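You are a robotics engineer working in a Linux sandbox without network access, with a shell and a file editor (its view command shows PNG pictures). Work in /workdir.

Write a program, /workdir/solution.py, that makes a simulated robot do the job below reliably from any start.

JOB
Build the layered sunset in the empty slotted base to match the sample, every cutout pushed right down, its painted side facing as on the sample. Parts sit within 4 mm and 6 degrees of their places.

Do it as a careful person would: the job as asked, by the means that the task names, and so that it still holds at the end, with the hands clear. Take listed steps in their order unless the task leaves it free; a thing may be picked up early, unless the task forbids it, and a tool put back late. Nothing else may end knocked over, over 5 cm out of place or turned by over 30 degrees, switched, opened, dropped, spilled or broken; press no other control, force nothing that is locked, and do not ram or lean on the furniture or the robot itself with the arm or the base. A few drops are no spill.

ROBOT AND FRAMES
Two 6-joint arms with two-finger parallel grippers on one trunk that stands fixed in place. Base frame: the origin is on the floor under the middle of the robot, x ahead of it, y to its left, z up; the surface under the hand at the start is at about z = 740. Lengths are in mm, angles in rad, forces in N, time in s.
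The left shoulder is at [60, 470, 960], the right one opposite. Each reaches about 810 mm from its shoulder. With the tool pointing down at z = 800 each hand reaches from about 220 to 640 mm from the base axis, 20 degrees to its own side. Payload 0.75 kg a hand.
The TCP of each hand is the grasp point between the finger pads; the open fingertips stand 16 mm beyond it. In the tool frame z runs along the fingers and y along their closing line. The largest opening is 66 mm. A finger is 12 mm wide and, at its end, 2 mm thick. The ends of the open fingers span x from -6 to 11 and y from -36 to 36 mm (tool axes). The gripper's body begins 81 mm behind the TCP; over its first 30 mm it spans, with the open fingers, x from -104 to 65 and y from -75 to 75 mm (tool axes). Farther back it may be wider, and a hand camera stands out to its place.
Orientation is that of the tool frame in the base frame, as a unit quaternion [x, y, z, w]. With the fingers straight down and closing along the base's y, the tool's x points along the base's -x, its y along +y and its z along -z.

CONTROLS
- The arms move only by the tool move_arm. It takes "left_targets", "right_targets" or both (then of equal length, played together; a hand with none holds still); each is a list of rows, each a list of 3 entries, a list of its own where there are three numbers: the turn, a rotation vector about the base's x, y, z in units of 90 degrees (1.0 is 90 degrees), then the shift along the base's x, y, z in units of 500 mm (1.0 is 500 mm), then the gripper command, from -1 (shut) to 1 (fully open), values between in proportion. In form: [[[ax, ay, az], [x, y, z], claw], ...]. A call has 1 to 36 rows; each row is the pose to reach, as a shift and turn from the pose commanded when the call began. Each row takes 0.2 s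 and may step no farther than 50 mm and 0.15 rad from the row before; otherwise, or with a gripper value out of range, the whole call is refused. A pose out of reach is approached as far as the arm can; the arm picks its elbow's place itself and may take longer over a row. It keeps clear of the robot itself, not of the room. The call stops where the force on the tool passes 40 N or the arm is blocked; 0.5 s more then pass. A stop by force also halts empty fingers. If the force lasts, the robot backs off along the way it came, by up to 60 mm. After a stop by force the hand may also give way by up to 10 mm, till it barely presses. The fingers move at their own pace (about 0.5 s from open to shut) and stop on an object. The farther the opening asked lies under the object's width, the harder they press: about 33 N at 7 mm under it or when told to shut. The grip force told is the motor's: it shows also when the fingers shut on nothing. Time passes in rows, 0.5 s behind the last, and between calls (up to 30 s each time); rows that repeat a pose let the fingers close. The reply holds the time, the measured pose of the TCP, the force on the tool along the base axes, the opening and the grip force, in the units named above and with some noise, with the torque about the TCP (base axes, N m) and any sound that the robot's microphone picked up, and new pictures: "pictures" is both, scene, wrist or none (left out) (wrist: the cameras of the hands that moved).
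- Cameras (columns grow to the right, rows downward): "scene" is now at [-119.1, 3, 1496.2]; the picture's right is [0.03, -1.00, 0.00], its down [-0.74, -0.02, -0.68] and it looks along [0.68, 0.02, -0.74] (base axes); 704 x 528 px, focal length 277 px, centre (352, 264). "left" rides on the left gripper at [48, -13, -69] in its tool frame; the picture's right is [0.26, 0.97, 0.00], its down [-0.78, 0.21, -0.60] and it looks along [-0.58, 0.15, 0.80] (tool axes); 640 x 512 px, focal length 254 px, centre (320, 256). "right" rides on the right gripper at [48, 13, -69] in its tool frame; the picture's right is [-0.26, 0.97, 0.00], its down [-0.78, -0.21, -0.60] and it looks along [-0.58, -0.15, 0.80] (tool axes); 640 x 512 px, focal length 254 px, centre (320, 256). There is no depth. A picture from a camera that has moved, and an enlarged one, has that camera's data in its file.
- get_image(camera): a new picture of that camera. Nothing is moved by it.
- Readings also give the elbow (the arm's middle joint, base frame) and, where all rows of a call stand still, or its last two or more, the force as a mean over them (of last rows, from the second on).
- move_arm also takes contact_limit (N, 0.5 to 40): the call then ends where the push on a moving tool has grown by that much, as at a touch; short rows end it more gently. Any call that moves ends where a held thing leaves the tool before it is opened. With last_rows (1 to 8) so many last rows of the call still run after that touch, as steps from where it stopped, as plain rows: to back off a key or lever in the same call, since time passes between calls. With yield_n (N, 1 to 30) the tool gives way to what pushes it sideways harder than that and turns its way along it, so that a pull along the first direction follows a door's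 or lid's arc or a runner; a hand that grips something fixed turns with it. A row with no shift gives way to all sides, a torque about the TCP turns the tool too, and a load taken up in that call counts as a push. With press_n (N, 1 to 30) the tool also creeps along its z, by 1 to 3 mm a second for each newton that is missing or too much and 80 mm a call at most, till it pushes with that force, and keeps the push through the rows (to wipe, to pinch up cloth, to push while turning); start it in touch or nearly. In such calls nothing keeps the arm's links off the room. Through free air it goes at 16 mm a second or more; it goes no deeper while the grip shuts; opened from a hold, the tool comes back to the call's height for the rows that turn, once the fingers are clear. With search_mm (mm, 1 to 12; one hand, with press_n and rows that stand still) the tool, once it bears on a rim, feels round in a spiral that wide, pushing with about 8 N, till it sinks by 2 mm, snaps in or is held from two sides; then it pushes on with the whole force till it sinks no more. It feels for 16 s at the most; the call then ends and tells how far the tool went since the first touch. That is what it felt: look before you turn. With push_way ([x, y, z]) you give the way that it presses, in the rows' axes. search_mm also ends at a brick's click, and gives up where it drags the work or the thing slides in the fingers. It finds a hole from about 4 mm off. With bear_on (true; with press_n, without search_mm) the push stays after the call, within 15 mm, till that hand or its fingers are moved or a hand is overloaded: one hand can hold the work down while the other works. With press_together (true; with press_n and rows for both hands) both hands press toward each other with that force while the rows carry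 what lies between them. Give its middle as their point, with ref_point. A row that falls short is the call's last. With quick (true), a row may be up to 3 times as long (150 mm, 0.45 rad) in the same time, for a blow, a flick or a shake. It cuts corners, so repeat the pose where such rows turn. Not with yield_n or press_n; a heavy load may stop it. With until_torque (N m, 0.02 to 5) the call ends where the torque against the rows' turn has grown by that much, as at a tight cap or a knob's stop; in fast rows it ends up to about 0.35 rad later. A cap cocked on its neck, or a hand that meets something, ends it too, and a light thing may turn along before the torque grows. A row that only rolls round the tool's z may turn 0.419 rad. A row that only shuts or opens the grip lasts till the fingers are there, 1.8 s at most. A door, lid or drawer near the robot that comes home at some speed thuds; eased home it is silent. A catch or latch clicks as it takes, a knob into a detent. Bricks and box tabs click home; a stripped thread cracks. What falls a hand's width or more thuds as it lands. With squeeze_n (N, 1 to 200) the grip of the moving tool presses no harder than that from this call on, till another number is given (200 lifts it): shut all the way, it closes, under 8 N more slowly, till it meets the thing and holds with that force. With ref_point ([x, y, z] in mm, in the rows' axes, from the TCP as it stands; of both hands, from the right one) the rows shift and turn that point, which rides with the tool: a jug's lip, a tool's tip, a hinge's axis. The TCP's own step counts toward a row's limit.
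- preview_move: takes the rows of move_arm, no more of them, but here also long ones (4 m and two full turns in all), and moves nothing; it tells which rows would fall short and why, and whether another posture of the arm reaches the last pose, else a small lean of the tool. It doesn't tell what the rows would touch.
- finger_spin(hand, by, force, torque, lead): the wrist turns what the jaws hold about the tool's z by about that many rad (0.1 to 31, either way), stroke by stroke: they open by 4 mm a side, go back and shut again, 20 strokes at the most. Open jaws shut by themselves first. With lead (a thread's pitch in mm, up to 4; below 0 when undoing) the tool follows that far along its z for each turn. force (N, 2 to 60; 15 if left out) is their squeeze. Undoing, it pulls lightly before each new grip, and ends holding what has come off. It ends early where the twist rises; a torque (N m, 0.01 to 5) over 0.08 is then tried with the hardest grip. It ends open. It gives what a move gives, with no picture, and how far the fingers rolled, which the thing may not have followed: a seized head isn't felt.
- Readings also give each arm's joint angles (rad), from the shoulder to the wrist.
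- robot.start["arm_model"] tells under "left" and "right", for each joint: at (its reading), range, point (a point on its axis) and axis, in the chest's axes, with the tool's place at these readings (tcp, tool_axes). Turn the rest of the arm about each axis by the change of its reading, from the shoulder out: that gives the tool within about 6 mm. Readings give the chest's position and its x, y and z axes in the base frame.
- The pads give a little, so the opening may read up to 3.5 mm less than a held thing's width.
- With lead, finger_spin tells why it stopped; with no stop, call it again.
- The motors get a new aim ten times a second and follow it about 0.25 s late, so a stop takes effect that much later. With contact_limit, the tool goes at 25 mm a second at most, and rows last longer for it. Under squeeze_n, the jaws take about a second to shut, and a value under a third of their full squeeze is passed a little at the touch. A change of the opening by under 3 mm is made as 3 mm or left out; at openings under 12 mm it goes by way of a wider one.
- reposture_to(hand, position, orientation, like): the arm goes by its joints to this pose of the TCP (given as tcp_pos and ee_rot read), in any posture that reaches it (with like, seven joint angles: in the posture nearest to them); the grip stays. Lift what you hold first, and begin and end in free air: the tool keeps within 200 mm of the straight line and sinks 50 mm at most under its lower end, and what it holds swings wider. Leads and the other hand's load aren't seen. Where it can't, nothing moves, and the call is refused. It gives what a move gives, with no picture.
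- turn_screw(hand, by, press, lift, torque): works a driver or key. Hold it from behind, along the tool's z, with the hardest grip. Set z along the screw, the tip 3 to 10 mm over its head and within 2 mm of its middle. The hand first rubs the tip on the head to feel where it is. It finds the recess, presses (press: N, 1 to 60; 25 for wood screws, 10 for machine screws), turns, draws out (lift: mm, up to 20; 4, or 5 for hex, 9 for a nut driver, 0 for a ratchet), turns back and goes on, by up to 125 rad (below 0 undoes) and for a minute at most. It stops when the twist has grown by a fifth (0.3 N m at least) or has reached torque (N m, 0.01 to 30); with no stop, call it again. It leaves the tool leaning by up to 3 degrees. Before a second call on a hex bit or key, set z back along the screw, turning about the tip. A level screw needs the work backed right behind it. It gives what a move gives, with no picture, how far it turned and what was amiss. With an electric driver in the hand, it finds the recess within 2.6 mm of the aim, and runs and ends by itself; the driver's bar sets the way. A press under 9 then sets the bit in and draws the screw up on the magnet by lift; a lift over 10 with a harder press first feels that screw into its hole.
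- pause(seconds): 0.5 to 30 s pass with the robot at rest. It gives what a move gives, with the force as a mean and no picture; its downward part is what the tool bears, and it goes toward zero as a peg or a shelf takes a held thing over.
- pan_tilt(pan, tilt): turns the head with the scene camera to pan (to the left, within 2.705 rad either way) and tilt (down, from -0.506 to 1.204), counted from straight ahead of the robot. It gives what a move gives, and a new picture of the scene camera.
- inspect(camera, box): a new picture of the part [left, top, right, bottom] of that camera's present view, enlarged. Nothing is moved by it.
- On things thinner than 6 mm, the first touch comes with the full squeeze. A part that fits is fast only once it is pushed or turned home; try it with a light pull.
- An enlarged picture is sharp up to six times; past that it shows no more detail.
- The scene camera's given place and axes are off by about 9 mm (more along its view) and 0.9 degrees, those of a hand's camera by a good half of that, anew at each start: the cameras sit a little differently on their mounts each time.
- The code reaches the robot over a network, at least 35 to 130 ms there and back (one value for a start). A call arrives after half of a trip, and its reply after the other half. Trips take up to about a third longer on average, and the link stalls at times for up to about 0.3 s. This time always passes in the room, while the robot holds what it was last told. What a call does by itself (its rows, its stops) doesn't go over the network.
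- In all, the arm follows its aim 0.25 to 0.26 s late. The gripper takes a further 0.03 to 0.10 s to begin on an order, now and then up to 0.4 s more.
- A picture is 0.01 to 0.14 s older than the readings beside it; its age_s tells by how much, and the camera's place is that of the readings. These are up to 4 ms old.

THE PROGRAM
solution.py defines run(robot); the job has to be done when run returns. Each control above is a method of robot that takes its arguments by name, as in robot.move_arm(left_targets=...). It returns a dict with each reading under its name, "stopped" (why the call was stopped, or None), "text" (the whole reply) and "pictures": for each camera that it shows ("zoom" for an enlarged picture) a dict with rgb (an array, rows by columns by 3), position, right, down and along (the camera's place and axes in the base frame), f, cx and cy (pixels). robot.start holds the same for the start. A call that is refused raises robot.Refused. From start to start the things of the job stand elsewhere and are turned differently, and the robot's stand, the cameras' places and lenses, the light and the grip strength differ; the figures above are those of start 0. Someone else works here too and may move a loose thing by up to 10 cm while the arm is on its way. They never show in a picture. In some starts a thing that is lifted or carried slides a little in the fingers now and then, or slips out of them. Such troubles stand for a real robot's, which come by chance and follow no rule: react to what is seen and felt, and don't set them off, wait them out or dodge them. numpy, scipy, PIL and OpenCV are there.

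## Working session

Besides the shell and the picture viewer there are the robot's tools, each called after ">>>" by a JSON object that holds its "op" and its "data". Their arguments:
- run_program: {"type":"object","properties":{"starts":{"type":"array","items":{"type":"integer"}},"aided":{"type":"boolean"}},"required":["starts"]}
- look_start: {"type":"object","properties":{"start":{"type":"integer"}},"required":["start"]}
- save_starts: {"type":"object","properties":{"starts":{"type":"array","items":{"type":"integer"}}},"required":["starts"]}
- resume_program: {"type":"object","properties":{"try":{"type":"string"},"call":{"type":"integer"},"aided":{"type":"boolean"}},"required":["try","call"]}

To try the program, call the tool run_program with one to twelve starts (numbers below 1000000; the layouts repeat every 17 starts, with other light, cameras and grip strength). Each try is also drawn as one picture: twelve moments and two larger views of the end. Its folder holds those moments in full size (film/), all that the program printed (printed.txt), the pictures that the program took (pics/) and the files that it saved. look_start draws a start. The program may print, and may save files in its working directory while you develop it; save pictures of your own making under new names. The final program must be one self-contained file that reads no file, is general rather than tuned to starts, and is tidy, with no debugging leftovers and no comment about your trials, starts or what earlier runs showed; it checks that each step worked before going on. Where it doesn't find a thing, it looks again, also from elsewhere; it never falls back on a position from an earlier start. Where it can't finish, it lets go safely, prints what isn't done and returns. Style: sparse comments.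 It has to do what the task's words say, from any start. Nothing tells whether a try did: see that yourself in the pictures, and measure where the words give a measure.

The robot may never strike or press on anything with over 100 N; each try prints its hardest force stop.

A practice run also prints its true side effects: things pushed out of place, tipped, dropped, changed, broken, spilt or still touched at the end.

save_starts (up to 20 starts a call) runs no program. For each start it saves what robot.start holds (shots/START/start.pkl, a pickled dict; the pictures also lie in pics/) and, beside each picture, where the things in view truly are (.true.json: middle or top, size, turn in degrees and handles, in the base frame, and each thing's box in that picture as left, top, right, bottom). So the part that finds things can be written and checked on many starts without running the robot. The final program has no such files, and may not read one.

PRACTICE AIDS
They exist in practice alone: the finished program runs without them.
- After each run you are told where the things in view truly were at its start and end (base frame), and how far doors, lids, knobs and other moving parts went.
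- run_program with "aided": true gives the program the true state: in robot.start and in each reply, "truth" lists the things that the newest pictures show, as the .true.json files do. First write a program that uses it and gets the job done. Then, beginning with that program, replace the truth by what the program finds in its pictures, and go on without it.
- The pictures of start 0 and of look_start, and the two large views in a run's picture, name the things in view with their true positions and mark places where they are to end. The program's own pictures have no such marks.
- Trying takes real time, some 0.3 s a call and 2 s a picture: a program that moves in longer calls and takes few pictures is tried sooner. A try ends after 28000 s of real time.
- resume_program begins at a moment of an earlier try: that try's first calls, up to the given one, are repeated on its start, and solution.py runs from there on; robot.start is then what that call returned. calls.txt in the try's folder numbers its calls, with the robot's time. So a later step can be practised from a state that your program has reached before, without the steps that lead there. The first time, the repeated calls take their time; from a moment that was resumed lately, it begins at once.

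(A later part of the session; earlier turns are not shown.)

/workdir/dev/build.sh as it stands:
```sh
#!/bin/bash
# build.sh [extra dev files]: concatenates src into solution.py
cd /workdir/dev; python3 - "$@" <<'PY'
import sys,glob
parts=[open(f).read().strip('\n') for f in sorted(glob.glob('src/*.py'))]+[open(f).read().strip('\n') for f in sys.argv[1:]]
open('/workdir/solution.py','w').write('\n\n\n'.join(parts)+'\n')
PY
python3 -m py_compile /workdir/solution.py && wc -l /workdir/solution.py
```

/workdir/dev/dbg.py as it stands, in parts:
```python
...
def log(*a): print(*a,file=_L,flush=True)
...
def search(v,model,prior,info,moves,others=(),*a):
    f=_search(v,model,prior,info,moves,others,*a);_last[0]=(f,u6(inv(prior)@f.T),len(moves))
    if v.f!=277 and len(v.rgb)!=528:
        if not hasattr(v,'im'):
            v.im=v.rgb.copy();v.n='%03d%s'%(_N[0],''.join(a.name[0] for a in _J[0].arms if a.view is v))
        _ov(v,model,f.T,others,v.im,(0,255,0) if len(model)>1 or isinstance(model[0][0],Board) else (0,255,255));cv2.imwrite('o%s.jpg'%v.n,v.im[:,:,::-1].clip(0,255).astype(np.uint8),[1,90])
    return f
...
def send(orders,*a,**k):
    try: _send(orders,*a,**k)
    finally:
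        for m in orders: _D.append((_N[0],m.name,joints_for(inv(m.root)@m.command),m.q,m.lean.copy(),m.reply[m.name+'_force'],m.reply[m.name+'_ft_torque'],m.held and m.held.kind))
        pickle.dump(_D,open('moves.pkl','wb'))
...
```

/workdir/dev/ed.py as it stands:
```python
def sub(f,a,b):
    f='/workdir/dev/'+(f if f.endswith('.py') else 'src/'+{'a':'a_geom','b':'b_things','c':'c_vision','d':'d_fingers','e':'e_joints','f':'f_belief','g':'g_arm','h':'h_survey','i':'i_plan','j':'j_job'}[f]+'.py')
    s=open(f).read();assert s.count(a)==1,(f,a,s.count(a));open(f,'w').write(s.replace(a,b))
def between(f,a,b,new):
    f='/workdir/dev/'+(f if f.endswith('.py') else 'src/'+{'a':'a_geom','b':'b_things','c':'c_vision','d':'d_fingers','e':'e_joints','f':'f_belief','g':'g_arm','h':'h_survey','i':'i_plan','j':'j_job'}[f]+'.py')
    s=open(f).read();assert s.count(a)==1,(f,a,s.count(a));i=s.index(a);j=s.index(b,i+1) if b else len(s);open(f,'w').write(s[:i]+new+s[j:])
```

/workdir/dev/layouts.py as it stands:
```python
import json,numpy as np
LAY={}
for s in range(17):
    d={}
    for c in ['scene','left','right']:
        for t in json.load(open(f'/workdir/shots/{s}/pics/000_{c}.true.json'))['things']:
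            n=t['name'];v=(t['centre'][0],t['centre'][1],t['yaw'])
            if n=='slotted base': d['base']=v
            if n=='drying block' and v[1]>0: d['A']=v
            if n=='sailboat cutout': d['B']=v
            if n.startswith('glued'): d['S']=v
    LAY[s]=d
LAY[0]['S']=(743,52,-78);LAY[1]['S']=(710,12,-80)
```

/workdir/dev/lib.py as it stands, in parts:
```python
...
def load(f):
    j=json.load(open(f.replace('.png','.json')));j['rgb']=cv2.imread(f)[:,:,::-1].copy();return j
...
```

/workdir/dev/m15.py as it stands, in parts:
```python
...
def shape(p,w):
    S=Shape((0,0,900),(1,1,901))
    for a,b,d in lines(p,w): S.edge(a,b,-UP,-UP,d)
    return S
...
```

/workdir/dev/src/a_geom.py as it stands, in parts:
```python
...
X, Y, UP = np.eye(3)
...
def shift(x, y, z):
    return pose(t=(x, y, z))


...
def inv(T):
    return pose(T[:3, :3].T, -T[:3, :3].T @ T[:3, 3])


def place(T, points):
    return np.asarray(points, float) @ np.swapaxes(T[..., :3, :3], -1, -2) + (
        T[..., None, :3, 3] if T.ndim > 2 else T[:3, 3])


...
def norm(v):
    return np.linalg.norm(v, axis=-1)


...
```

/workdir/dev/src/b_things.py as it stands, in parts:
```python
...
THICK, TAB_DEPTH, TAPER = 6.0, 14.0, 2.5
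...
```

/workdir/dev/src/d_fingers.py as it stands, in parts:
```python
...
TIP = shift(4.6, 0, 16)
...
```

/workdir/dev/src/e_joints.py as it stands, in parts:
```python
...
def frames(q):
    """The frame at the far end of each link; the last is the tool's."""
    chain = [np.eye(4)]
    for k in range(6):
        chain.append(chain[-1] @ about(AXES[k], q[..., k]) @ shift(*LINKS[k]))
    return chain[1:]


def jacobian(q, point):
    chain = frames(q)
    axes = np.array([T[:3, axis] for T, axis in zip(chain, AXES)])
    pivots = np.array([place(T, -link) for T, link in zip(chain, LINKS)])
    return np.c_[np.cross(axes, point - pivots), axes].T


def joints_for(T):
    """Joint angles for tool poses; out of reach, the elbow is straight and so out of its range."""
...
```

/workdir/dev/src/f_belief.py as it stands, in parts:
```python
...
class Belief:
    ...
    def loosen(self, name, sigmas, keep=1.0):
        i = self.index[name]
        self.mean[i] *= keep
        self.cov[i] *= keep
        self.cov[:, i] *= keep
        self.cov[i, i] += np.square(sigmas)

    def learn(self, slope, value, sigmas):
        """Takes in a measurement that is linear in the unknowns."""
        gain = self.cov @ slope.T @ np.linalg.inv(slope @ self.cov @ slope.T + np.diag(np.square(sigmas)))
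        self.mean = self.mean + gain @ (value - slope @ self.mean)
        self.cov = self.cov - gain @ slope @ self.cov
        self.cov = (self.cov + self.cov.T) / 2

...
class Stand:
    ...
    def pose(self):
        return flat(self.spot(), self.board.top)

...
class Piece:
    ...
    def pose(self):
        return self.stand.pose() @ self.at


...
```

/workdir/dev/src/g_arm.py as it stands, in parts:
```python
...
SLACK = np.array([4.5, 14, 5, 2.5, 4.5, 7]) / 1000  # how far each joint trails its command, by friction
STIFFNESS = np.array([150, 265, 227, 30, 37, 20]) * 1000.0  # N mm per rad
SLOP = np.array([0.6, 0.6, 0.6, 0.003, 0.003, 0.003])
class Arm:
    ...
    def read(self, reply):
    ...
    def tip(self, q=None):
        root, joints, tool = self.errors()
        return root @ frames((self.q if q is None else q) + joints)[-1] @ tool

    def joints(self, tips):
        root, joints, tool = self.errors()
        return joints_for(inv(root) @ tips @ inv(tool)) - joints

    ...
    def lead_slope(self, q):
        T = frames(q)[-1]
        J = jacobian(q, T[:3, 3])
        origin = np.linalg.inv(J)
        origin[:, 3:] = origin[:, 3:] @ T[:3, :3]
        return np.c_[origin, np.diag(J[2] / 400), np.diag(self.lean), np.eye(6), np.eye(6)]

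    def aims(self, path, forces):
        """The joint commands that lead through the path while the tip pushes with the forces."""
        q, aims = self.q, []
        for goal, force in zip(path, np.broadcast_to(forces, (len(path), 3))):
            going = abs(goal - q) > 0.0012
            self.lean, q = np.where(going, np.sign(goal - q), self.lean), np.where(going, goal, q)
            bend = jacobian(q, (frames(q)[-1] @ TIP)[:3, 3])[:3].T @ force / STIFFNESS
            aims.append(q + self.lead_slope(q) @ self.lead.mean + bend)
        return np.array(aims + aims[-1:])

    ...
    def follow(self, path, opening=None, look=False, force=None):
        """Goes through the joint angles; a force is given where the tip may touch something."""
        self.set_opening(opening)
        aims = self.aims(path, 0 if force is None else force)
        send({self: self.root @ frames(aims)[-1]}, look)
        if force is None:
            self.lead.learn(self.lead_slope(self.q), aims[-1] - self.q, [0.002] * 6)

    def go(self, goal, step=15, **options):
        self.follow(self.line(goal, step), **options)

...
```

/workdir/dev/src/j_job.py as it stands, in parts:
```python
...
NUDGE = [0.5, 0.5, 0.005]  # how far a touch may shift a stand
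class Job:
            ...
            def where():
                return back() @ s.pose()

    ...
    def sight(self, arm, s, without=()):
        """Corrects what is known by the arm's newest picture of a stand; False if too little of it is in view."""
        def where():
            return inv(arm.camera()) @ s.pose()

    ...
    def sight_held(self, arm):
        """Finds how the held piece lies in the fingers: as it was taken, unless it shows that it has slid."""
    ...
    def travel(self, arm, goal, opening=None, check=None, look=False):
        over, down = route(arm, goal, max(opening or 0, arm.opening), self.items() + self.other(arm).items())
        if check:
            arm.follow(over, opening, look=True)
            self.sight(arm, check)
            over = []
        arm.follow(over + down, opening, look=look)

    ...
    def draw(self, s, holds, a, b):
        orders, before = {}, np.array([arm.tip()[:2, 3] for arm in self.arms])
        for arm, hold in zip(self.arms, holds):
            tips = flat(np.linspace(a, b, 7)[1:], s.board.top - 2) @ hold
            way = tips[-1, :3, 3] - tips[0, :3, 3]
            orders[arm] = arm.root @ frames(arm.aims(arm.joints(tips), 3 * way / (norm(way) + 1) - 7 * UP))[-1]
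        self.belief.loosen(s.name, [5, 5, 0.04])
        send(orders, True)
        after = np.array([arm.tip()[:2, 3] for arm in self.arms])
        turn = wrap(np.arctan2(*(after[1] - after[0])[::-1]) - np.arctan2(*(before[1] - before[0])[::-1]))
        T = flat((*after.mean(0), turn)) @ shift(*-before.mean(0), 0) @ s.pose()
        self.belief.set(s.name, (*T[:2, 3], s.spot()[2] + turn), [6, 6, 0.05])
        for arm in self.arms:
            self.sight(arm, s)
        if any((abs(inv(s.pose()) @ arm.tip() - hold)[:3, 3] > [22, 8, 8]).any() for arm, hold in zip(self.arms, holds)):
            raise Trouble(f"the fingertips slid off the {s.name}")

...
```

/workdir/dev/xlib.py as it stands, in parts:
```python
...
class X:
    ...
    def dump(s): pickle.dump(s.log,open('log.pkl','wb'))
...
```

```bash
cd /workdir; for s in 8 0; do grep -E "SLID|HOOK|draw|TROUBLE" runs/020_start$s/log.txt | cut -c1-170; done
cat > dev/summ.py <<'E'
import sys,re,glob
for d in sorted(sum((glob.glob('/workdir/runs/%s_*'%a) for a in sys.argv[1:]),[])):
    try: L=open(d+'/log.txt').read().split('\n')
    except: continue
    out=[];cur=None;mins={}
    for l in L:
        if l.startswith('FETCH'): arm=re.search(' (left|right) ',l).group(1)[0].upper()
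        if l.startswith(' INSERT'): cur=[l.split()[1][:4]+arm,0,0];out.append(cur)
        elif 'HOVER' in l: cur[1]+=1
        elif ' TAB [' in l: cur[2]+=1
        elif l.startswith('TROUBLE'): out.append(['<'+l[8:60]+'>'])
        elif l.startswith('SLIDE'): out.append(['SLIDE'])
        elif 'SOUND' in l: out.append([l.strip()[:80]])
        m=re.search(r'sight (\w+)[ 12]* (\d\.\d+)',l) or re.search(r'(FINGERS) (\d\.\d+)',l) or re.search(r'(scene) \D+\d? (\d\.\d+)',l)
        if m: mins[m.group(1)]=min(mins.get(m.group(1),9),float(m.group(2)))
    print(d.split('/')[-1],' '.join(c[0] if len(c)==1 else '%s%d/%d'%tuple(c) for c in out),mins)
E
python3 dev/summ.py 018 020
```

```text
SLIDE [531.   -8.5  91.8] -> [279.   47.5  91.8]
    HOOK [ 3.3  0.3 -5.2] [2.2, 0.0, 6.1] [-0.17, -0.98, 0.0]
    HOOK [-3.6 -0.5 -2.3] [-3.1, -3.9, 9.8] [0.94, 0.33, 0.0]
  #21 draw lag [ 5.1 -1.7  0.3] ([76.0, 57.0], [10.5, 0.6, -4.3], [10.8, -6.6, 1.9]) ([-97.0, -60.0], [-4.9, -0.4, -2.2], [8.7, 2.6, 7.2])
  #22 draw lag [ 7.5 -4.   0.2] ([76.0, 57.0], [11.8, 1.5, -1.7], [9.7, -5.7, 2.9]) ([-97.0, -60.0], [-4.9, -0.4, -2.2], [7.3, 1.8, 6.6])
  #23 draw lag [ 7.1 -5.3  0.3] ([76.0, 57.0], [11.9, 1.5, -1.7], [9.0, -5.3, 2.2]) ([-97.0, -60.0], [-4.9, -0.5, -2.1], [8.1, 0.5, 5.8])
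  #24 draw lag [ 6.7 -4.6  1.6] ([76.0, 57.0], [11.5, 1.3, -2.5], [8.4, -5.4, 2.7]) ([-97.0, -60.0], [-5.1, -0.4, -2.2], [8.6, 2.8, 5.7])
  #25 draw lag [ 7.  -5.3  1.3] ([76.0, 57.0], [12.0, 1.7, -1.4], [6.6, -2.8, 1.1]) ([-97.0, -60.0], [-4.6, -0.4, -2.2], [6.9, 1.0, 7.1])
  #26 draw lag [12.6 -8.   0.2] ([76.0, 57.0], [12.6, 7.6, 0.2], [5.8, -1.9, 7.1]) ([-97.0, -60.0], [-3.0, -0.4, -2.2], [9.0, 0.4, 7.1])
TROUBLE #27 the fingertips slid off the base
  #27 draw lag [19.2 -5.4 -5.6] ([76.0, 57.0], [5.1, 36.5, -8.9], [3.1, -3.2, -2.3]) ([-97.0, -60.0], [2.7, -0.3, -2.2], [7.8, -0.2, 7.8])
SLID [329.6  35.1  86.2]
SLIDE [443.7 -69.7 -15.5] -> [345.7 -41.7 -45.5]
    HOOK [-3.8  0.4 -3.4] [-4.5, 7.0, 8.9] [0.43, 0.9, 0.0]
    HOOK [ 1.5 -2.6  0.2] [-7.3, -5.3, 10.1] [-0.75, 0.67, 0.0]
    HOOK [-1.1  1.1 -1.2] [-2.3, -2.0, 6.3] [-0.75, 0.67, 0.0]
  #24 draw lag [ 5.8 -4.5  0.8] ([-76.0, 54.0], [-11.6, 0.7, -3.0], [3.4, -8.7, 2.3]) ([95.0, -25.0], [-8.7, -0.9, -1.7], [8.9, 6.4, 0.9])
TROUBLE #25 the fingertips slid off the base
  #25 draw lag [11.4 -5.8  3. ] ([-76.0, 54.0], [-12.4, 1.0, -1.4], [5.4, -9.4, 2.5]) ([95.0, -25.0], [-14.5, -10.5, 0.0], [5.1, 3.2, 3.9])
SLID [406.1 -61.5 -27.5]
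SLIDE [406.1 -61.  -27.5] -> [336.1 -33.  -57.5]
    HOOK [-3.4  0.4 -3.3] [-4.6, 4.9, 9.5] [0.43, 0.9, 0.0]
    HOOK [-1.  -1.  -2.1] [-5.1, -5.5, 7.4] [-1.0, 0.04, 0.0]
  #39 draw lag [ 5.6 -4.1 -0.7] ([-94.0, -58.0], [-4.8, 1.1, -2.4], [3.0, -10.1, 2.1]) ([80.0, 60.0], [-12.0, -0.8, -2.2], [6.4, 5.7, 3.4])
  #40 draw lag [ 7.  -5.7 -2.3] ([-94.0, -58.0], [-4.7, 1.4, -1.8], [5.9, -10.0, 2.8]) ([80.0, 60.0], [-12.7, -0.8, -2.2], [6.1, 5.2, 3.0])
  #41 draw lag [ 6.3 -6.8 -2.4] ([-94.0, -58.0], [-4.6, 1.2, -1.8], [6.2, -8.9, 1.5]) ([80.0, 60.0], [-10.3, -0.9, -2.2], [5.7, 4.9, 2.6])
  #42 draw lag [ 5.5 -6.1 -2.1] ([-94.0, -58.0], [-4.8, -1.1, -1.5], [4.2, -9.1, 3.4]) ([80.0, 60.0], [-6.0, -1.0, -2.1], [6.4, 5.0, 3.7])
SLID [341.6 -39.2 -59.6]
018_start4 shorL1/3 hillL2/3 mounR17/23 sunR1/3 clouR2/3 waveR1/3 sailR2/3 lighL1/3 clouL3/3 skyL3/3 tallL1/3 {'FINGERS': 0.82, 'base': 0.63, 'block': 0.77}
018_start8 <#12 a cutout or its slot is out of reach> {'FINGERS': 0.79, 'base': 0.39, 'block': 0.93}
020_start0 SLIDE <#25 the fingertips slid off the base> SLIDE waveR1/3 shorL1/4 lighL2/5 hillL1/3 sailR3/4 clouR1/3 mounR17/19 sunR12/13 clouL1/3 skyL1/4 tallL1/3 {'scene': 0.74, 'FINGERS': 0.86, 'base': 0.74, 'block': 0.78}
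020_start8 SLIDE <#27 the fingertips slid off the base> clouL1/3 hillL3/6 shorL2/3 lighL3/3 mounR2/3 sunR1/3 waveR3/3 sailR7/13 tallL2/4 clouR9/13 skyL1/3 {'scene': 0.77, 'FINGERS': 0.77, 'base': 0.66, 'block': 0.82}
```

```bash
cd /workdir; cat > dev/ins.sh <<'E'
#!/bin/bash
# ins.sh run kind [nth]: the insert log of a piece
awk -v k=" INSERT $2" -v n=${3:-1} '/^FETCH/{p=0;f=$0} index($0,k)==1{c++; if(c==n){p=1;print f}} p' /workdir/runs/$1/log.txt | grep -E "${4:-FETCH|INSERT|HOVER|TAB|scores|TROUB}" | awk '/HOVER/{sub(/ *HOVER /,"H");printf "%s ",$0;h=1;next} /scores/{sub(/ *scores/,"s");s=$0;next} {if(h)print "";h=0;print $0,s;s=""}' | tr -s ' ' | cut -c1-200
E
chmod +x dev/ins.sh; dev/ins.sh 020_start0 mountain; dev/ins.sh 020_start0 sun;  dev/ins.sh 020_start8 sailboat
```

```text
FETCH mountain right hold [-22. 0. 36.] z [-0.17, 0.0, -0.98] D 499 cpu 56 
 INSERT mountain D 508 
 #146 TAB [[6.6, 4.4, 20.7], [6.6, 2.9, 22.1]] [ 0.8 -0.8 -0.8] w 4.8 F [0.4, 1.2, 0.8] s 0.46 0.73 [ 3.8 -0.1 1.4 -0.5 -1.2 -0.2]
H[[3.4, -0.6, 2.9], [3.4, -1.0, 2.3]] H[[-1.1, 2.5, 6.2], [-1.1, 3.2, 5.8]] H[[0.8, -0.5, 4.8], [0.8, -0.0, 4.6]] 
 #152 TAB [[-4.3, 0.9, 0.9], [-4.3, 1.6, 0.6]] [-0.3 0.2 0.4] w 4.8 F [0.2, -1.0, 11.8] s 0.67 0.72 [ 1. -0. 0.6 0.1 -1.1 -0.3]
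 #153 TAB [[-2.0, 0.2, 0.5], [-2.0, 0.7, 1.8]] [ 1.8 -0.8 0.3] w 4.8 F [3.2, 7.1, 0.7] s 0.67 0.73 [ 1.3 -0.1 0.7 0.1 -1.4 -0.3]
 #154 TAB [[-1.1, -1.6, 14.4], [-1.1, -1.4, 15.0]] [ 0.1 -0.4 0.1] w 4.8 F [0.6, -0.4, -4.2] s 0.72 0.74 [ 0.2 -0. 0.2 0.1 -0.2 -0.1]
H[[1.6, -0.8, 4.1], [1.6, -1.3, 3.7]] H[[0.3, 1.2, 4.4], [0.3, 1.1, 4.4]] H[[0.1, 1.5, 3.6], [0.1, 1.8, 3.4]] 
 #161 TAB [[-3.8, 2.1, 0.7], [-3.8, 2.1, 0.8]] [-0.4 -0.1 -0. ] w 4.8 F [-2.5, -5.1, 9.5] s 0.68 0.71 [ 0.6 -0. 0.5 0.1 -0.6 -0.3]
 #162 TAB [[-2.3, 1.9, 1.0], [-2.3, 2.9, 0.0]] [1.4 0.5 0.6] w 4.8 F [2.9, 7.3, 1.3] s 0.69 0.74 [ 0.9 -0. 0.5 0.1 -0.9 -0.2]
 #163 TAB [[0.2, 2.3, 16.2], [0.2, 1.5, 18.6]] [ 0.3 -1.4 -0.4] w 4.8 F [1.6, 2.0, -3.1] s 0.60 0.70 [ 1.4 -0.1 1. 0.3 -1.5 -0.5]
H[[1.6, 0.1, 4.5], [1.6, 0.3, 4.6]] H[[1.4, 0.9, 4.0], [1.4, 0.5, 4.0]] H[[0.2, 1.1, 2.6], [0.2, 1.3, 2.8]] 
 #170 TAB [[-4.4, 2.0, 1.1], [-4.4, 1.6, 1.0]] [ 0.2 0.1 -0.2] w 4.8 F [0.1, -3.3, 9.4] s 0.67 0.72 [ 0.9 0. 0.3 0.1 -0.9 -0.3]
 #171 TAB [[-2.3, 0.0, 0.9], [-2.3, 1.1, 1.4]] [ 1.2 -0.3 0.6] w 4.8 F [-4.3, -3.2, 6.1] s 0.64 0.73 [ 0.9 -0. 0.5 0.1 -1.3 -0.3]
 #172 TAB [[-3.5, 0.9, 16.0], [-3.5, 0.6, 16.1]] [ 0.1 -0. -0.2] w 4.8 F [-0.6, -0.6, -2.3] s 0.68 0.69 [ 0.6 -0. 0.4 0.1 -0.6 -0.2]
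H[[2.0, 1.8, 5.7], [2.0, 2.0, 5.5]] H[[1.9, 0.8, 5.8], [1.9, 0.9, 5.7]] H[[-1.0, -0.1, 5.0], [-1.0, -0.2, 5.0]] 
 #178 TAB [[-4.6, 2.1, 0.9], [-4.6, 1.4, 1.6]] [-0.5 -0.4 -0.4] w 4.8 F [-0.4, -0.8, 12.8] s 0.62 0.69 [ 1. -0. 0.5 0.2 -1. -0.4]
 #179 TAB [[-2.9, 1.5, 1.3], [-2.9, 3.3, 0.5]] [0.7 0.4 1. ] w 4.8 F [-5.3, -7.4, 7.5] s 0.69 0.71 [ 0.8 -0. 0.3 0.1 -0.8 -0.2]
 #180 TAB [[-5.4, 1.0, 14.5], [-5.4, 1.2, 14.8]] [ 0.4 -0.2 0.1] w 4.8 F [0.3, 1.0, -3.1] s 0.67 0.71 [ 0.7 0. 0.1 0.1 -0.7 -0.1]
H[[2.2, -0.4, 5.4], [2.2, -0.7, 4.9]] H[[2.0, 1.1, 5.0], [2.0, 0.9, 5.2]] H[[-0.9, 0.9, 4.7], [-0.9, 0.9, 4.5]] 
 #186 TAB [[-5.5, 2.8, 1.3], [-5.5, 3.1, 0.3]] [0.2 0.6 0.2] w 4.8 F [0.6, -1.4, 13.1] s 0.64 0.70 [ 1.1 -0. 0.4 0.2 -1. -0.3]
 #187 TAB [[-1.6, 1.3, 0.8], [-1.6, 1.3, 1.1]] [ 1.5 -0.2 -0. ] w 4.8 F [-3.3, -6.5, 7.4] s 0.67 0.73 [ 0.9 -0. 0.3 0.1 -0.9 -0.2]
 #188 TAB [[-1.1, 0.6, 15.7], [-1.1, 0.2, 15.9]] [ 0. -0.1 -0.2] w 4.8 F [0.1, 0.7, -3.4] s 0.68 0.69 [ 0.4 -0. 0.4 0.1 -0.4 -0.2]
H[[2.0, 0.6, 4.2], [2.0, 0.9, 4.1]] H[[0.9, -0.4, 5.9], [0.9, -0.1, 5.9]] 
 #192 TAB [[-5.5, 4.6, 1.1], [-5.5, 3.9, 0.3]] [ 0.2 0.4 -0.4] w 4.8 F [0.3, -2.1, 13.2] s 0.66 0.71 [ 0.8 -0. 0.5 0.1 -0.8 -0.3]
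 #193 TAB [[-0.4, -0.4, -3.4], [-0.4, -0.1, -3.5]] [2.5 0.1 0.2] w 4.8 F [6.3, 7.2, -3.5] s 0.67 0.71 [ 0.8 -0. 0.3 0.1 -0.8 -0.2]
 #194 TAB [[0.0, -0.3, -13.2], [0.0, -0.2, -13.1]] [-0.3 -0.1 0. ] w 4.8 F [-4.0, -7.2, 9.2] s 0.71 0.75 [ 0.7 0.2 0.3 0.3 -0.6 -0.2]
FETCH sun right hold [ 0. 0. 80.] z [-0.29, 0.0, -0.96] D 461 cpu 70 
 INSERT sun D 521 
 #205 TAB [[0.0, 2.3, 20.2]] [0.1 0.4 0.1] w 4.8 F [0.7, 0.2, 2.7] s 0.39 0.61 [ 2.2 -0.3 0. 0. 0.2 -0.2]
H[[2.5, -0.6, 3.4]] H[[-0.3, 2.7, 6.4]] H[[0.9, -2.9, 1.9]] 
 #212 TAB [[-4.0, 2.8, 0.6]] [-0.5 -0.4 0.2] w 4.8 F [3.1, 0.6, 11.2] s 0.53 0.62 [ 0.8 -0.1 0.2 -0.1 -0.6 0. ]
 #213 TAB [[-0.5, 3.8, 0.4]] [ 2.3 0.4 -0.3] w 4.8 F [4.7, 5.4, 1.0] s 0.60 0.61 [0.1 0. 0.2 0.1 0. 0. ]
 #214 TAB [[-0.8, 1.1, 14.5]] [ 0.1 -0. 0.2] w 4.8 F [-5.6, -6.2, -0.7] s 0.62 0.63 [ 0.1 0. 0.3 0.1 0.1 -0. ]
H[[1.7, 1.9, 5.8]] H[[1.5, -0.6, 3.6]] H[[-1.1, 2.0, 4.3]] 
 #221 TAB [[-5.3, 0.2, 0.4]] [-0.6 0.7 -0.1] w 4.8 F [0.6, 0.0, 8.7] s 0.61 0.61 [ 0. 0. -0.1 0. -0.1 0.1]
 #222 TAB [[1.6, 1.1, -0.1]] [1.3 0.6 0.2] w 4.8 F [3.4, 4.8, -0.7] s 0.59 0.59 [0.1 0. 0.4 0.1 0.1 0. ]
 #223 TAB [[-1.3, -0.6, 12.9]] [-0.1 -0.1 0.2] w 4.8 F [-4.6, -5.8, -1.1] s 0.58 0.59 [-0.1 0.1 0.2 0.1 0.2 0. ]
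H[[1.8, 0.8, 6.4]] H[[-0.2, 1.5, 4.9]] H[[0.4, 1.5, 6.3]] 
 #230 TAB [[-3.2, 1.8, 0.4]] [-0.2 -0. 0. ] w 4.8 F [1.3, -1.8, 8.8] s 0.61 0.61 [-0. 0. -0.1 0. -0. 0. ]
 #231 TAB [[-1.5, 1.5, 0.3]] [1.2 0.4 0.1] w 4.8 F [-4.5, -4.2, 3.4] s 0.62 0.62 [ 0.3 0. 0.6 0.1 -0. 0. ]
 #232 TAB [[-1.3, 1.2, 14.3]] [-0. -0. -0.1] w 4.8 F [-4.2, -5.4, -1.1] s 0.64 0.64 [ 0.2 0. 0.5 0.1 -0. 0. ]
H[[2.3, -0.7, 5.6]] H[[-1.8, 2.7, 4.7]] H[[0.8, 2.0, 3.3]] 
 #239 TAB [[-3.8, 0.6, 0.3]] [-0.2 -0.4 0.2] w 4.8 F [1.4, -0.5, 8.9] s 0.54 0.62 [ 0.6 -0. 0. 0. -0.4 0. ]
 #240 TAB [[0.6, -0.0, -5.8]] [ 0.3 0.5 -0.1] w 4.8 F [-4.9, -5.4, 0.4] s 0.58 0.59 [-0. 0. 0.6 0.1 0.2 -0.1]
 #241 TAB [[1.4, -0.4, -13.8]] [ 0.1 -0.7 -0.1] w 4.8 F [-4.2, -6.3, 7.0] s 0.57 0.63 [-0.7 0.1 0.4 0.1 0.6 -0. ]
FETCH sailboat right hold [ 1. 0. 47.] z [0.52, 0.0, -0.86] D 396 cpu 58 
 INSERT sailboat D 511 
 #156 TAB [[-2.3, 1.3, 14.6]] [ 0. 0.6 -0.5] w 5.3 F [0.6, 0.9, 2.3] s 0.38 0.55 [ 0.3 -0.1 -3.8 0.3 0.6 0.2]
H[[1.1, 1.9, 3.8]] H[[-0.3, 0.4, 5.7]] 
 #160 TAB [[1.9, -2.8, 0.4]] [ 0.1 -1. -0.3] w 5.3 F [0.5, -0.9, 6.8] s 0.54 0.55 [-0.6 0.1 -0.1 0.1 0.8 -0.1]
 #161 TAB [[0.5, -1.7, 0.4]] [-0.4 -0.6 -0.2] w 5.3 F [-3.5, -6.0, 4.5] s 0.57 0.60 [-0.8 0.1 -0.1 0.1 1. -0.1]
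 #162 TAB [[0.7, -1.6, 13.8]] [-0. -0.1 -0.1] w 5.3 F [1.0, 0.4, -2.5] s 0.56 0.55 [ 0. 0. 0.2 -0. -0.3 0. ]
H[[0.0, 1.3, 4.7]] H[[-0.5, -0.4, 5.8]] 
 #166 TAB [[1.6, -3.3, 0.4]] [-0.3 -0.9 -0.3] w 5.3 F [-3.0, -3.7, 6.3] s 0.54 0.55 [-0.8 0.1 0. 0.1 0.9 0. ]
 #167 TAB [[2.5, -2.3, 0.4]] [-0.5 -0.6 -0.3] w 5.3 F [-4.4, -6.5, 5.6] s 0.55 0.56 [-1. 0.1 0. 0.2 1.1 -0.1]
 #168 TAB [[0.3, -0.3, 13.6]] [-0.3 0. 0.2] w 5.3 F [0.3, -0.3, -3.3] s 0.54 0.56 [-1. 0.1 0. 0.1 1.2 -0.1]
H[[1.7, 0.8, 6.9]] H[[0.1, -0.2, 4.6]] 
 #172 TAB [[0.2, -2.5, 0.6]] [ 0.5 1.3 -0.4] w 5.3 F [-4.2, -4.7, 9.6] s 0.49 0.55 [-2. 0.2 0.2 0.3 2.2 -0.2]
 #173 TAB [[4.0, -1.9, 0.5]] [-0.6 -0.8 -0.4] w 5.3 F [3.4, 2.6, 2.7] s 0.50 0.54 [-0.6 0. 0.2 -0. 0.4 -0.1]
 #174 TAB [[-1.9, 0.6, 14.6]] [ 0.2 2.1 -0.1] w 5.3 F [0.7, 0.6, -3.1] s 0.49 0.57 [-2. 0.2 0.1 0.2 2.2 -0.2]
H[[1.3, -0.2, 6.4]] 
 #176 TAB [[1.8, -2.4, 0.4]] [ 0.1 -0.8 -0.4] w 5.3 F [-3.2, -4.6, 9.3] s 0.52 0.56 [-0.5 0. -0. 0. 0.6 -0.1]
 #177 TAB [[-0.3, 0.4, -5.0]] [-0.4 -0.3 -0.3] w 5.3 F [5.2, 6.4, -2.4] s 0.55 0.57 [-0.4 0. -0. 0.1 0.6 -0.1]
 #178 TAB [[-0.7, 0.4, -13.8]] [ 0.4 -0. 0.2] w 5.3 F [-5.1, -5.0, 9.2] s 0.57 0.57 [ 0.3 -0. 0.1 -0. -0.4 -0. ]
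```

```bash
cd /workdir; awk '/INSERT mountain/{p=1} /FETCH sun/{p=0} p' runs/020_start0/log.txt | grep -E "miss" | head -36; python3 - <<'E'
import os;os.chdir('/workdir/dev');exec(open('lib.py').read())
D=pickle.load(open('../runs/020_start0/moves.pkl','rb'))
p=None
for d in D:
    if 146<=d[0]<=171:
        if p is not None: print(d[0],'dcmd',((d[2]-p[2])*1e3).round().astype(int),'dq',((d[3]-p[3])*1e3).round().astype(int),'cmd-q',((d[2]-d[3])*1e3).round().astype(int))
        p=d
print(p[3]);print((jacobian(p[3],(frames(p[3])[-1]@TIP@shift(0,0,50))[:3,3])[:3]/1000).round(2))
E
```

```text
  #145 r n22 miss [-2.9  2.8 -0.1] [10  4 -7 -7  3  7] [ 1  1 -1 -1 -1  1] 
  #146 r n9 miss [ 4.4 -0.2  2.1] [-7  0 -7 -1  1  0] [-1  1  1  1 -1 -1] 
  #147 r n4 miss [ 1.2 -3.6 -1.3] [ -8  -8  21   8 -14 -11] [ 1  1  1  1 -1 -1] 
  #148 r n3 miss [-0.3 -1.  -1.6] [-1  5 -3  1  7 -1] [ 1 -1 -1 -1  1  1] 
  #149 r n2 miss [1.8 2.  2.1] [ -2   4 -14   3   8  -9] [ 1  1  1  1 -1 -1] 
  #150 r n2 miss [ 0.  -1.1 -0.2] [ 0 -2  4 -2  0  1] [ 1 -1  1 -1  1  1] 
  #151 r n3 miss [ 0.  -0.9  0.7] [-1 -5  6  1 -3 -7] [ 1  1  1  1 -1 -1] 
  #152 r n5 miss [-0.4  4.2  7.9] [  5  -9 -12  -2   9   5] [ 1  1  1  1 -1 -1] 
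  #153 r n12 miss [-2.   7.1  6.8] [ 10  -6 -12   3   0   3] [-1 -1  1  1 -1 -1] 
  #154 r n3 miss [-2.   0.6 -1.3] [ 6  1  2 -6 -2  5] [-1 -1 -1  1  1 -1] 
  #155 r n3 miss [ 0.1 -2.1 -0.1] [-4 -7 14  6 -9 -4] [-1  1  1  1 -1 -1] 
  #156 r n2 miss [ 0.2 -2.5  0.2] [-3 -4  6  0  3  7] [ 1 -1 -1 -1  1  1] 
  #157 r n3 miss [1.  0.2 0.4] [-1  0 -2  0 -1 -1] [ 1  1  1  1 -1 -1] 
  #158 r n2 miss [-0.3 -0.8 -2.1] [-2  0  7  4 -7 -4] [ 1 -1 -1 -1  1  1] 
  #159 r n2 miss [ 1.3  0.5 -0.5] [-1  2 -1  1 -4 -6] [ 1  1  1 -1 -1 -1] 
  #160 r n2 miss [-0.5 -1.   0.4] [-2 -4  6  4 -1 -6] [ 1 -1 -1 -1  1  1] 
  #161 r n9 miss [0.4 4.6 7.9] [  6  -3 -23  -7  19  12] [ 1  1  1  1 -1 -1] 
  #162 r n12 miss [-0.2  8.8  6.6] [  9   4 -30   2  11   5] [-1 -1  1  1 -1 -1] 
  #163 r n3 miss [0.8 2.4 0.9] [  1   5 -13   0   5   3] [-1 -1 -1 -1  1  1] 
  #164 r n3 miss [ 0.9 -1.3  0.4] [-3 -1  1 -1  3 -4] [-1  1  1  1 -1 -1] 
  #165 r n2 miss [ 0.3 -1.6 -1.1] [-3  1  2  3  3 -7] [ 1 -1 -1 -1  1  1] 
  #166 r n3 miss [ 1.3 -0.9 -0. ] [-3 -1  3  0 -3  0] [ 1  1  1 -1 -1  1] 
  #167 r n2 miss [ 0.5 -1.3 -0.2] [-2 -1  2  1  2 -3] [ 1 -1 -1 -1  1  1] 
  #168 r n3 miss [ 1.1  0.5 -1.4] [-1  7 -9 -2  4 -1] [ 1  1  1  1 -1 -1] 
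  #169 r n3 miss [-0.7 -1.5  0.5] [ 0 -5  7 -2  0  5] [ 1 -1  1 -1  1  1] 
  #170 r n10 miss [-0.2  4.5  8. ] [  7 -10 -10  -5   5  14] [ 1  1  1  1 -1 -1] 
  #171 r n12 miss [-4.7  8.7  7. ] [14 -9 -6 10 -6  2] [-1  1 -1  1  1 -1] 
  #172 r n3 miss [-1.1  3.4 -0. ] [  6   6 -12  -2   3  12] [-1 -1 -1  1  1  1] 
  #173 r n3 miss [ 2.5 -1.1  1.7] [ -6  -3   0   2   1 -10] [-1  1  1  1 -1 -1] 
  #174 r n2 miss [ 1.  -2.4 -1.8] [-3  0  5 -3 -1 -2] [ 1 -1 -1 -1  1  1] 
  #175 r n2 miss [ 1.6 -1.3  1.7] [-4 -4  1  1  2 -5] [ 1  1  1  1 -1 -1] 
  #176 r n2 miss [ 0.  -0.9 -0.7] [-2 -2  7  3 -5 -3] [ 1 -1 -1 -1  1  1] 
  #177 r n3 miss [-0.5  0.8  1. ] [ 2  0 -3 -1  3  4] [ 1  1  1  1 -1 -1] 
  #178 r n5 miss [-0.2  5.7  8.1] [  4  -7 -15   5   8   4] [-1  1  1  1 -1 -1] 
  #179 r n12 miss [-3.2  6.4  7.2] [ 10  -7 -12   6   7   4] [ 1  1 -1 -1  1  1] 
  #180 r n3 miss [-2.4  5.3 -1.5] [ 11  15 -22  -6   9  13] [-1 -1 -1 -1  1  1] 
147 dcmd [ 15  31   6  24 -28 -24] dq [ -3  21  30  33 -43 -35] cmd-q [ 14  -3  12 -17 -34   7]
148 dcmd [  5 -40 -32 -14  38  23] dq [  7  -3 -34 -10  46  15] cmd-q [ 12 -40  14 -21 -42  15]
149 dcmd [ -1  42  21   8 -33 -16] dq [ -1  15  -1   5 -25 -13] cmd-q [ 12 -13  35 -18 -50  12]
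150 dcmd [  1 -47  -1 -10  25  21] dq [  1 -22   8  -8  18  15] cmd-q [ 12 -38  27 -20 -43  18]
151 dcmd [  0  46   7  10 -29 -17] dq [ -1  13  13   7 -28 -14] cmd-q [ 13  -5  21 -17 -44  15]
152 dcmd [  1  20   3   2 -23  -3] dq [  7  13  -9   0 -14   6] cmd-q [  7   2  33 -15 -53   6]
153 dcmd [-14 -55  48  -1 -36  -4] dq [  1 -25  48   3 -44  -7] cmd-q [ -8 -28  34 -19 -45  10]
154 dcmd [ -7 -16 -60  26  76  -7] dq [-10  -6 -38  15  70   0] cmd-q [ -6 -38  12  -8 -40   3]
155 dcmd [ -5  47  16   9 -27 -13] dq [-10  11  21  16 -32 -18] cmd-q [  0  -1   8 -16 -35   8]
156 dcmd [ 13 -42 -26 -12  33  18] dq [  1 -13 -18  -9  36  18] cmd-q [ 12 -30  -1 -19 -38   9]
157 dcmd [  1  48  16   8 -31 -21] dq [  2  20   3   3 -30 -15] cmd-q [ 11  -3  12 -14 -39   3]
158 dcmd [  1 -46 -17  -8  28  16] dq [ -1 -16  -1   1  19   3] cmd-q [ 13 -33  -4 -24 -30  15]
159 dcmd [  1  45  16   2 -25 -14] dq [  0  17   2   0 -23  -9] cmd-q [ 13  -5  10 -21 -32  10]
160 dcmd [  1 -47 -18  -4  30  19] dq [  0 -22  -3   0  28   6] cmd-q [ 14 -30  -5 -25 -31  23]
161 dcmd [  0  65  24  10 -53 -18] dq [  7  34 -11  -4 -31   5] cmd-q [  7   1  30 -11 -53  -1]
162 dcmd [-18 -55  50   1 -33 -16] dq [ -4 -21  42   9 -38 -22] cmd-q [ -7 -33  37 -19 -47   5]
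163 dcmd [  6 -13 -70 -12  83  38] dq [ -1  -7 -47  -9  74  29] cmd-q [  0 -38  15 -22 -39  15]
164 dcmd [-11  41  37  42 -41 -52] dq [-13   9  32  34 -36 -46] cmd-q [  3  -6  21 -14 -44   8]
165 dcmd [ 12 -45 -18  -8  25  18] dq [ -1 -14  -8   1  24   3] cmd-q [ 16 -38  10 -23 -42  23]
166 dcmd [  1  45  18   1 -30  -3] dq [  1  14  11   1 -31   0] cmd-q [ 16  -6  17 -23 -41  21]
167 dcmd [  2 -45 -20  -3  29   6] dq [  0 -16 -10  -3  30   4] cmd-q [ 18 -36   7 -23 -41  23]
168 dcmd [  0  46  18   8 -29 -16] dq [  2  24   0   2 -24  -5] cmd-q [ 16 -14  26 -16 -47  12]
169 dcmd [  0 -50  -3  -7  25  17] dq [  1 -29   6  -4  21  13] cmd-q [ 15 -35  18 -19 -43  16]
170 dcmd [  0  66  11  15 -52 -28] dq [  7  29   1   5 -45  -6] cmd-q [  8   3  28  -9 -50  -6]
171 dcmd [-24 -18  22   4 -16 -18] dq [ -4 -18  37  17 -30 -31] cmd-q [-12   3  13 -22 -36   7]
[ 0.94  0.67  1.36  0.32  1.   -1.32]
[[-0.47 -0.11 -0.23 -0.16 -0.19 -0.  ]
 [ 0.26 -0.16 -0.31  0.15 -0.18 -0.  ]
 [ 0.   -0.54 -0.3   0.06 -0.02 -0.  ]]
```

```bash
cd /workdir/dev; python3 - <<'E'
from ed import *
sub('g','''            self.lean, q = np.where(going, np.sign(goal - q), self.lean), np.where(going, goal, q)
''','''            self.lean, q = going * np.sign(goal - q), np.where(going, goal, q)
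''')
sub('g','''            self.lead.learn(self.lead_slope(self.q), aims[-1] - self.q, [0.002] * 6)''','''            self.lead.learn(self.lead_slope(self.q), aims[-1] - self.q, SCATTER + SLACK * (self.lean == 0))''')
sub('g','''STIFFNESS =''','''SCATTER = np.array([2.5, 4, 5, 5, 6, 6]) / 1000  # how much its resting place varies
STIFFNESS =''')
sub('j','3 * way / (norm(way) + 1) - 7 * UP','6 * way / (norm(way) + 1) - 11 * UP')
E
cat > x2.py <<'E'
_insert=Job.insert;_X=[];_cnt=[0]
def _exp(self,arm,s,at):
    piece=arm.held;ends=np.array([(x,0,0) for x,_ in piece.shape.tabs])
    def aim(h): return s.pose()@at@shift(0,0,TAB_DEPTH+h)@inv(piece.at)
    def tabs(q=None): return place(inv(s.pose()@at)@arm.tip(q)@piece.at,ends-TAB_DEPTH*UP)-ends
    if piece.kind not in KINDS: return _insert(self,arm,s,at)
    self._slot=None
    self.travel(arm,aim(18),check=s,look=True)
    for trial in range(7):
        for m in 'ABLF':
            self.belief.loosen(s.name,NUDGE);self.sight(arm,s);self.sight_held(arm)
            q0=arm.joints(aim(0));e=np.eye(6)[1];e=e/((tabs(q0+e*.01)-tabs(q0))[:,2].mean()*100)
            H=[]
            for k in range(10):
                arm.follow([q0+14*e,q0+14*e+1e-9,q0+3*e] if m=='F' else [arm.joints(aim(h)) for h in(14,14,3)])
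                t=tabs(arm.q-e*tabs()[:,2].mean()) if m=='F' else tabs();H.append((t,tabs()[:,2].min()))
                if abs(t[:,:2]*[.7,1]).max()<.8 and H[-1][1]>.7: break
            z=H[-1][1]
            if m=='A': arm.go(aim(-7),2.5,force=0)
            elif m=='F': send({arm:[arm.root@frames(joints_for(inv(arm.root)@arm.command)-e*(z+7))[-1]]*2},False)
            elif m=='B': send({arm:[shift(0,0,-z-7)@arm.command]*2},False)
            else:
                r=arm.robot.move_arm;C=arm.command;arm.command=shift(0,0,-z-7)@C
                arm.read(r(**{arm.name+'_targets':[[[0,0,0],[0,0,(-z-7)/500],arm.claw]]*2},contact_limit=40))
            _X.append((piece.kind,m,H,tabs()));pickle.dump(_X,open('x.pkl','wb'))
            arm.go(aim(14),8,look=True,force=0)
    _insert(self,arm,s,at);_cnt[0]+=1
    if _cnt[0]==len(KINDS): raise SystemExit
KINDS=('hill','sailboat','mountain','sun')
Job.insert=_exp
_run2=run
def run(robot):
    try: _run2(robot)
    except SystemExit: pass
E
./build.sh dbg.py x2.py
cat > m29.py <<'E'
from lib import *
for f in sys.argv[1:]:
    X=pickle.load(open(f'../runs/{f}/x.pkl','rb'))
    for kind in dict.fromkeys(x[0] for x in X):
        for m in dict.fromkeys(x[1] for x in X):
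            R=[x for x in X if x[0]==kind and x[1]==m];h=np.array([t[:,:2].mean(0) for x in R for t,z in x[2]]);z=np.array([z for x in R for t,z in x[2]])
            ok=[x[3][:,2].max()<-2.5 for x in R]
            print(f,kind[:5],m,'ok %d/%d'%(sum(ok),len(ok)),'hovers %.1f'%np.mean([len(x[2]) for x in R]),'mean',h.mean(0).round(1),'sd',h.std(0).round(1),'z %.1f %.1f'%(z.mean(),z.std()),'fails',[(x[2][-1][0][:,:2].mean(0).round(1).tolist(),x[3][:,:2].mean(0).round(1).tolist()) for x,o in zip(R,ok) if not o][:3])
E
```

```text
1589 /workdir/solution.py
```

>>> {"op": "run_program", "data": {"starts": [0], "aided": true}}

```text
start 0: the program ran to its end; ended at 2697 s after 1447 calls; force stops 0; side effects: bay sun is still touched; picture: runs/021_start0/film.png
truly, at the start (base frame, mm): slotted base middle [442.0, -63.0, 752.0], turned -15.0 degrees; sky panel middle [484.0, 275.0, 828.0], turned -96.0 degrees; lighthouse cutout middle [439.0, 375.0, 793.0], turned -96.0 degrees; cloud cutout middle [430.0, 291.0, 804.0], turned -96.0 degrees; tall pine cutout middle [420.0, 196.0, 791.0], turned -96.0 degrees; hill cutout middle [380.0, 341.0, 773.0], turned -96.0 degrees; short pine cutout middle [366.0, 207.0, 779.0], turned -96.0 degrees; mountain cutout middle [550.0, -345.0, 788.0], turned -87.0 degrees; sun cutout middle [490.0, -258.0, 804.0], turned -87.0 degrees; sailboat cutout middle [495.0, -348.0, 788.0], turned -87.0 degrees; cloud cutout middle [499.0, -437.0, 804.0], turned -87.0 degrees; wave cutout middle [440.0, -350.0, 763.0], turned -87.0 degrees; drying block middle [429.0, 281.0, 750.0], turned -96.0 degrees; drying block middle [495.0, -348.0, 750.0], turned -87.0 degrees
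truly, at the end (base frame, mm): slotted base middle [341.0, -30.0, 752.0], turned -47.0 degrees; sky panel middle [484.0, 275.0, 828.0], turned -96.0 degrees; lighthouse cutout middle [383.0, -116.0, 797.0], turned -47.0 degrees; cloud cutout middle [430.0, 291.0, 804.0], turned -96.0 degrees; tall pine cutout middle [420.0, 196.0, 791.0], turned -96.0 degrees; hill cutout middle [275.0, -1.0, 777.0], turned -47.0 degrees; short pine cutout middle [268.0, -34.0, 783.0], turned -47.0 degrees; mountain cutout middle [341.0, -30.0, 792.0], turned -47.0 degrees; sun cutout middle [250.0, -466.0, 1063.0], turned -179.0 degrees; sailboat cutout middle [338.0, -68.0, 792.0], turned -47.0 degrees; cloud cutout middle [408.0, -61.0, 808.0], turned -48.0 degrees; wave cutout middle [335.0, -106.0, 767.0], turned -47.0 degrees; drying block middle [490.0, -348.0, 750.0], turned -87.0 degrees; drying block middle [429.0, 281.0, 750.0], turned -96.0 degrees
Looking again: the mountain does not go into its slot
Looking again: the mountain does not go into its slot
Looking again: the sun does not go into its slot
calls 1447 cpu 312 placed 7
```

```bash
cd /workdir/dev; python3 m29.py 021_start0; grep -E "SLID|HOOK|draw|TROUBLE" ../runs/021_start0/log.txt | cut -c1-170
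```

```text
021_start0 hill A ok 7/7 hovers 3.6 mean [0.4 0.4] sd [1.  1.1] z 3.0 1.3 fails []
021_start0 hill B ok 7/7 hovers 2.0 mean [-0.6 -0.2] sd [1.1 0.5] z 2.5 1.5 fails []
021_start0 hill L ok 7/7 hovers 2.0 mean [0.2 0.1] sd [0.8 0.8] z 2.7 1.4 fails []
021_start0 hill F ok 6/7 hovers 3.1 mean [ 0.1 -0.7] sd [0.7 0.4] z 2.7 2.1 fails [([0.2, -0.2], [1.6, -0.9])]
021_start0 sailb A ok 0/7 hovers 2.6 mean [1.3 0.5] sd [1.7 1.1] z 3.3 1.2 fails [([1.1, 0.3], [1.3, 2.7]), ([-0.2, 0.3], [-0.2, 1.0]), ([0.2, -0.3], [0.6, 1.8])]
021_start0 sailb B ok 0/7 hovers 1.4 mean [0.3 0.5] sd [0.5 0.7] z 3.1 0.8 fails [([0.3, 0.7], [0.2, 2.5]), ([1.0, 0.6], [0.8, 1.8]), ([0.8, -0.4], [0.6, 0.5])]
021_start0 sailb L ok 0/7 hovers 1.6 mean [0.5 0.2] sd [0.4 0.6] z 3.4 1.3 fails [([-0.1, 0.3], [-0.1, 1.2]), ([0.3, 0.5], [0.1, 1.4]), ([0.9, -0.1], [1.0, 1.1])]
021_start0 sailb F ok 0/7 hovers 1.6 mean [0.5 0.2] sd [0.3 0.9] z 2.7 1.6 fails [([0.2, 0.6], [0.1, 1.2]), ([0.3, -0.4], [0.4, -0.5]), ([1.0, -0.7], [0.8, -1.2])]
021_start0 mount A ok 0/21 hovers 3.9 mean [ 0.6 -0.2] sd [1.2 1.3] z 2.7 1.3 fails [([-0.6, -0.4], [-1.5, 1.5]), ([-0.4, -0.1], [-0.4, 1.6]), ([-0.4, -0.8], [-0.7, 0.6])]
021_start0 mount B ok 0/21 hovers 2.7 mean [0.3 0.1] sd [0.7 1.3] z 2.7 1.2 fails [([0.1, -0.3], [-0.6, 1.9]), ([-0.2, -0.3], [-1.0, 1.0]), ([0.4, 0.5], [0.2, 2.0])]
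021_start0 mount L ok 0/21 hovers 2.2 mean [ 0.5 -0.2] sd [1. 1.] z 2.7 1.4 fails [([0.4, 0.2], [0.3, 1.0]), ([0.8, -0.7], [0.3, 0.1]), ([1.1, 0.1], [0.5, 1.9])]
021_start0 mount F ok 0/21 hovers 2.8 mean [0.3 0.3] sd [0.8 0.9] z 3.1 1.7 fails [([0.3, 0.2], [0.4, 0.9]), ([-0.1, 0.0], [0.2, -0.5]), ([-0.1, 0.6], [-0.1, 1.4])]
021_start0 sun A ok 0/7 hovers 3.7 mean [ 0.6 -0.1] sd [1.1 1.7] z 3.1 1.2 fails [([0.7, -0.6], [0.4, 1.9]), ([0.8, -0.3], [-0.2, 3.1]), ([-0.5, 0.4], [0.1, 5.5])]
021_start0 sun B ok 1/7 hovers 2.1 mean [ 0.4 -0.4] sd [0.9 1.3] z 3.0 1.9 fails [([-0.9, 0.3], [-1.5, 2.2]), ([-0.4, -0.5], [-0.3, 2.8]), ([-0.3, 0.0], [-0.9, 2.8])]
021_start0 sun L ok 0/7 hovers 4.4 mean [ 0.5 -0. ] sd [0.9 1.4] z 2.9 1.5 fails [([0.9, 0.7], [0.8, 1.6]), ([-0.1, -0.0], [-0.4, 2.9]), ([0.1, -0.2], [0.2, 2.8])]
021_start0 sun F ok 0/7 hovers 2.7 mean [ 0.7 -0.3] sd [1. 1.] z 3.0 1.7 fails [([0.2, -0.7], [-0.1, 0.1]), ([0.9, 0.6], [1.0, -0.3]), ([-0.9, -0.2], [-0.7, -0.0])]
SLIDE [443.7 -69.5 -15.4] -> [345.7 -41.5 -45.4]
    HOOK [0.3 2.5 0.1] [-4.5, 6.3, 10.3] [0.43, 0.9, 0.0]
    HOOK [-0.6  2.   0.2] [-2.1, 2.1, 9.6] [0.43, 0.9, 0.0]
    HOOK [-1.5  0.5 -3.3] [-2.8, 4.2, 8.8] [0.43, 0.9, 0.0]
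    HOOK [-0.3 -1.5  0.1] [-5.9, -5.2, 10.2] [-0.74, 0.67, 0.0]
    HOOK [-0.2 -0.6 -2.4] [-8.1, -6.8, 8.1] [-0.74, 0.67, 0.0]
  #30 draw lag [ 2.7 -3.2 -0.3] ([-76.0, 54.0], [-11.7, 1.0, -2.9], [4.9, -10.8, 5.7]) ([95.0, -25.0], [-8.9, -0.7, -2.3], [9.0, 5.3, 4.4])
  #31 draw lag [ 1.8 -4.7 -0.5] ([-76.0, 54.0], [-11.7, 1.0, -3.0], [4.3, -11.2, 6.3]) ([95.0, -25.0], [-8.6, -0.7, -2.4], [7.7, 6.1, 3.0])
  #32 draw lag [ 1.5 -5.4  0.7] ([-76.0, 54.0], [-11.7, 0.8, -3.0], [5.5, -10.8, 5.5]) ([95.0, -25.0], [-8.6, -0.9, -2.1], [7.5, 7.5, 3.7])
  #33 draw lag [ 0.5 -6.6  2. ] ([-76.0, 54.0], [-11.7, 0.6, -3.0], [2.8, -9.5, 6.1]) ([95.0, -25.0], [-8.5, -1.0, -2.0], [6.4, 4.3, 2.1])
SLID [346.2 -48.1 -43.4]
TROUBLE #738 the mountain does not go into its slot
TROUBLE #1012 the mountain does not go into its slot
TROUBLE #1445 the sun does not go into its slot
```

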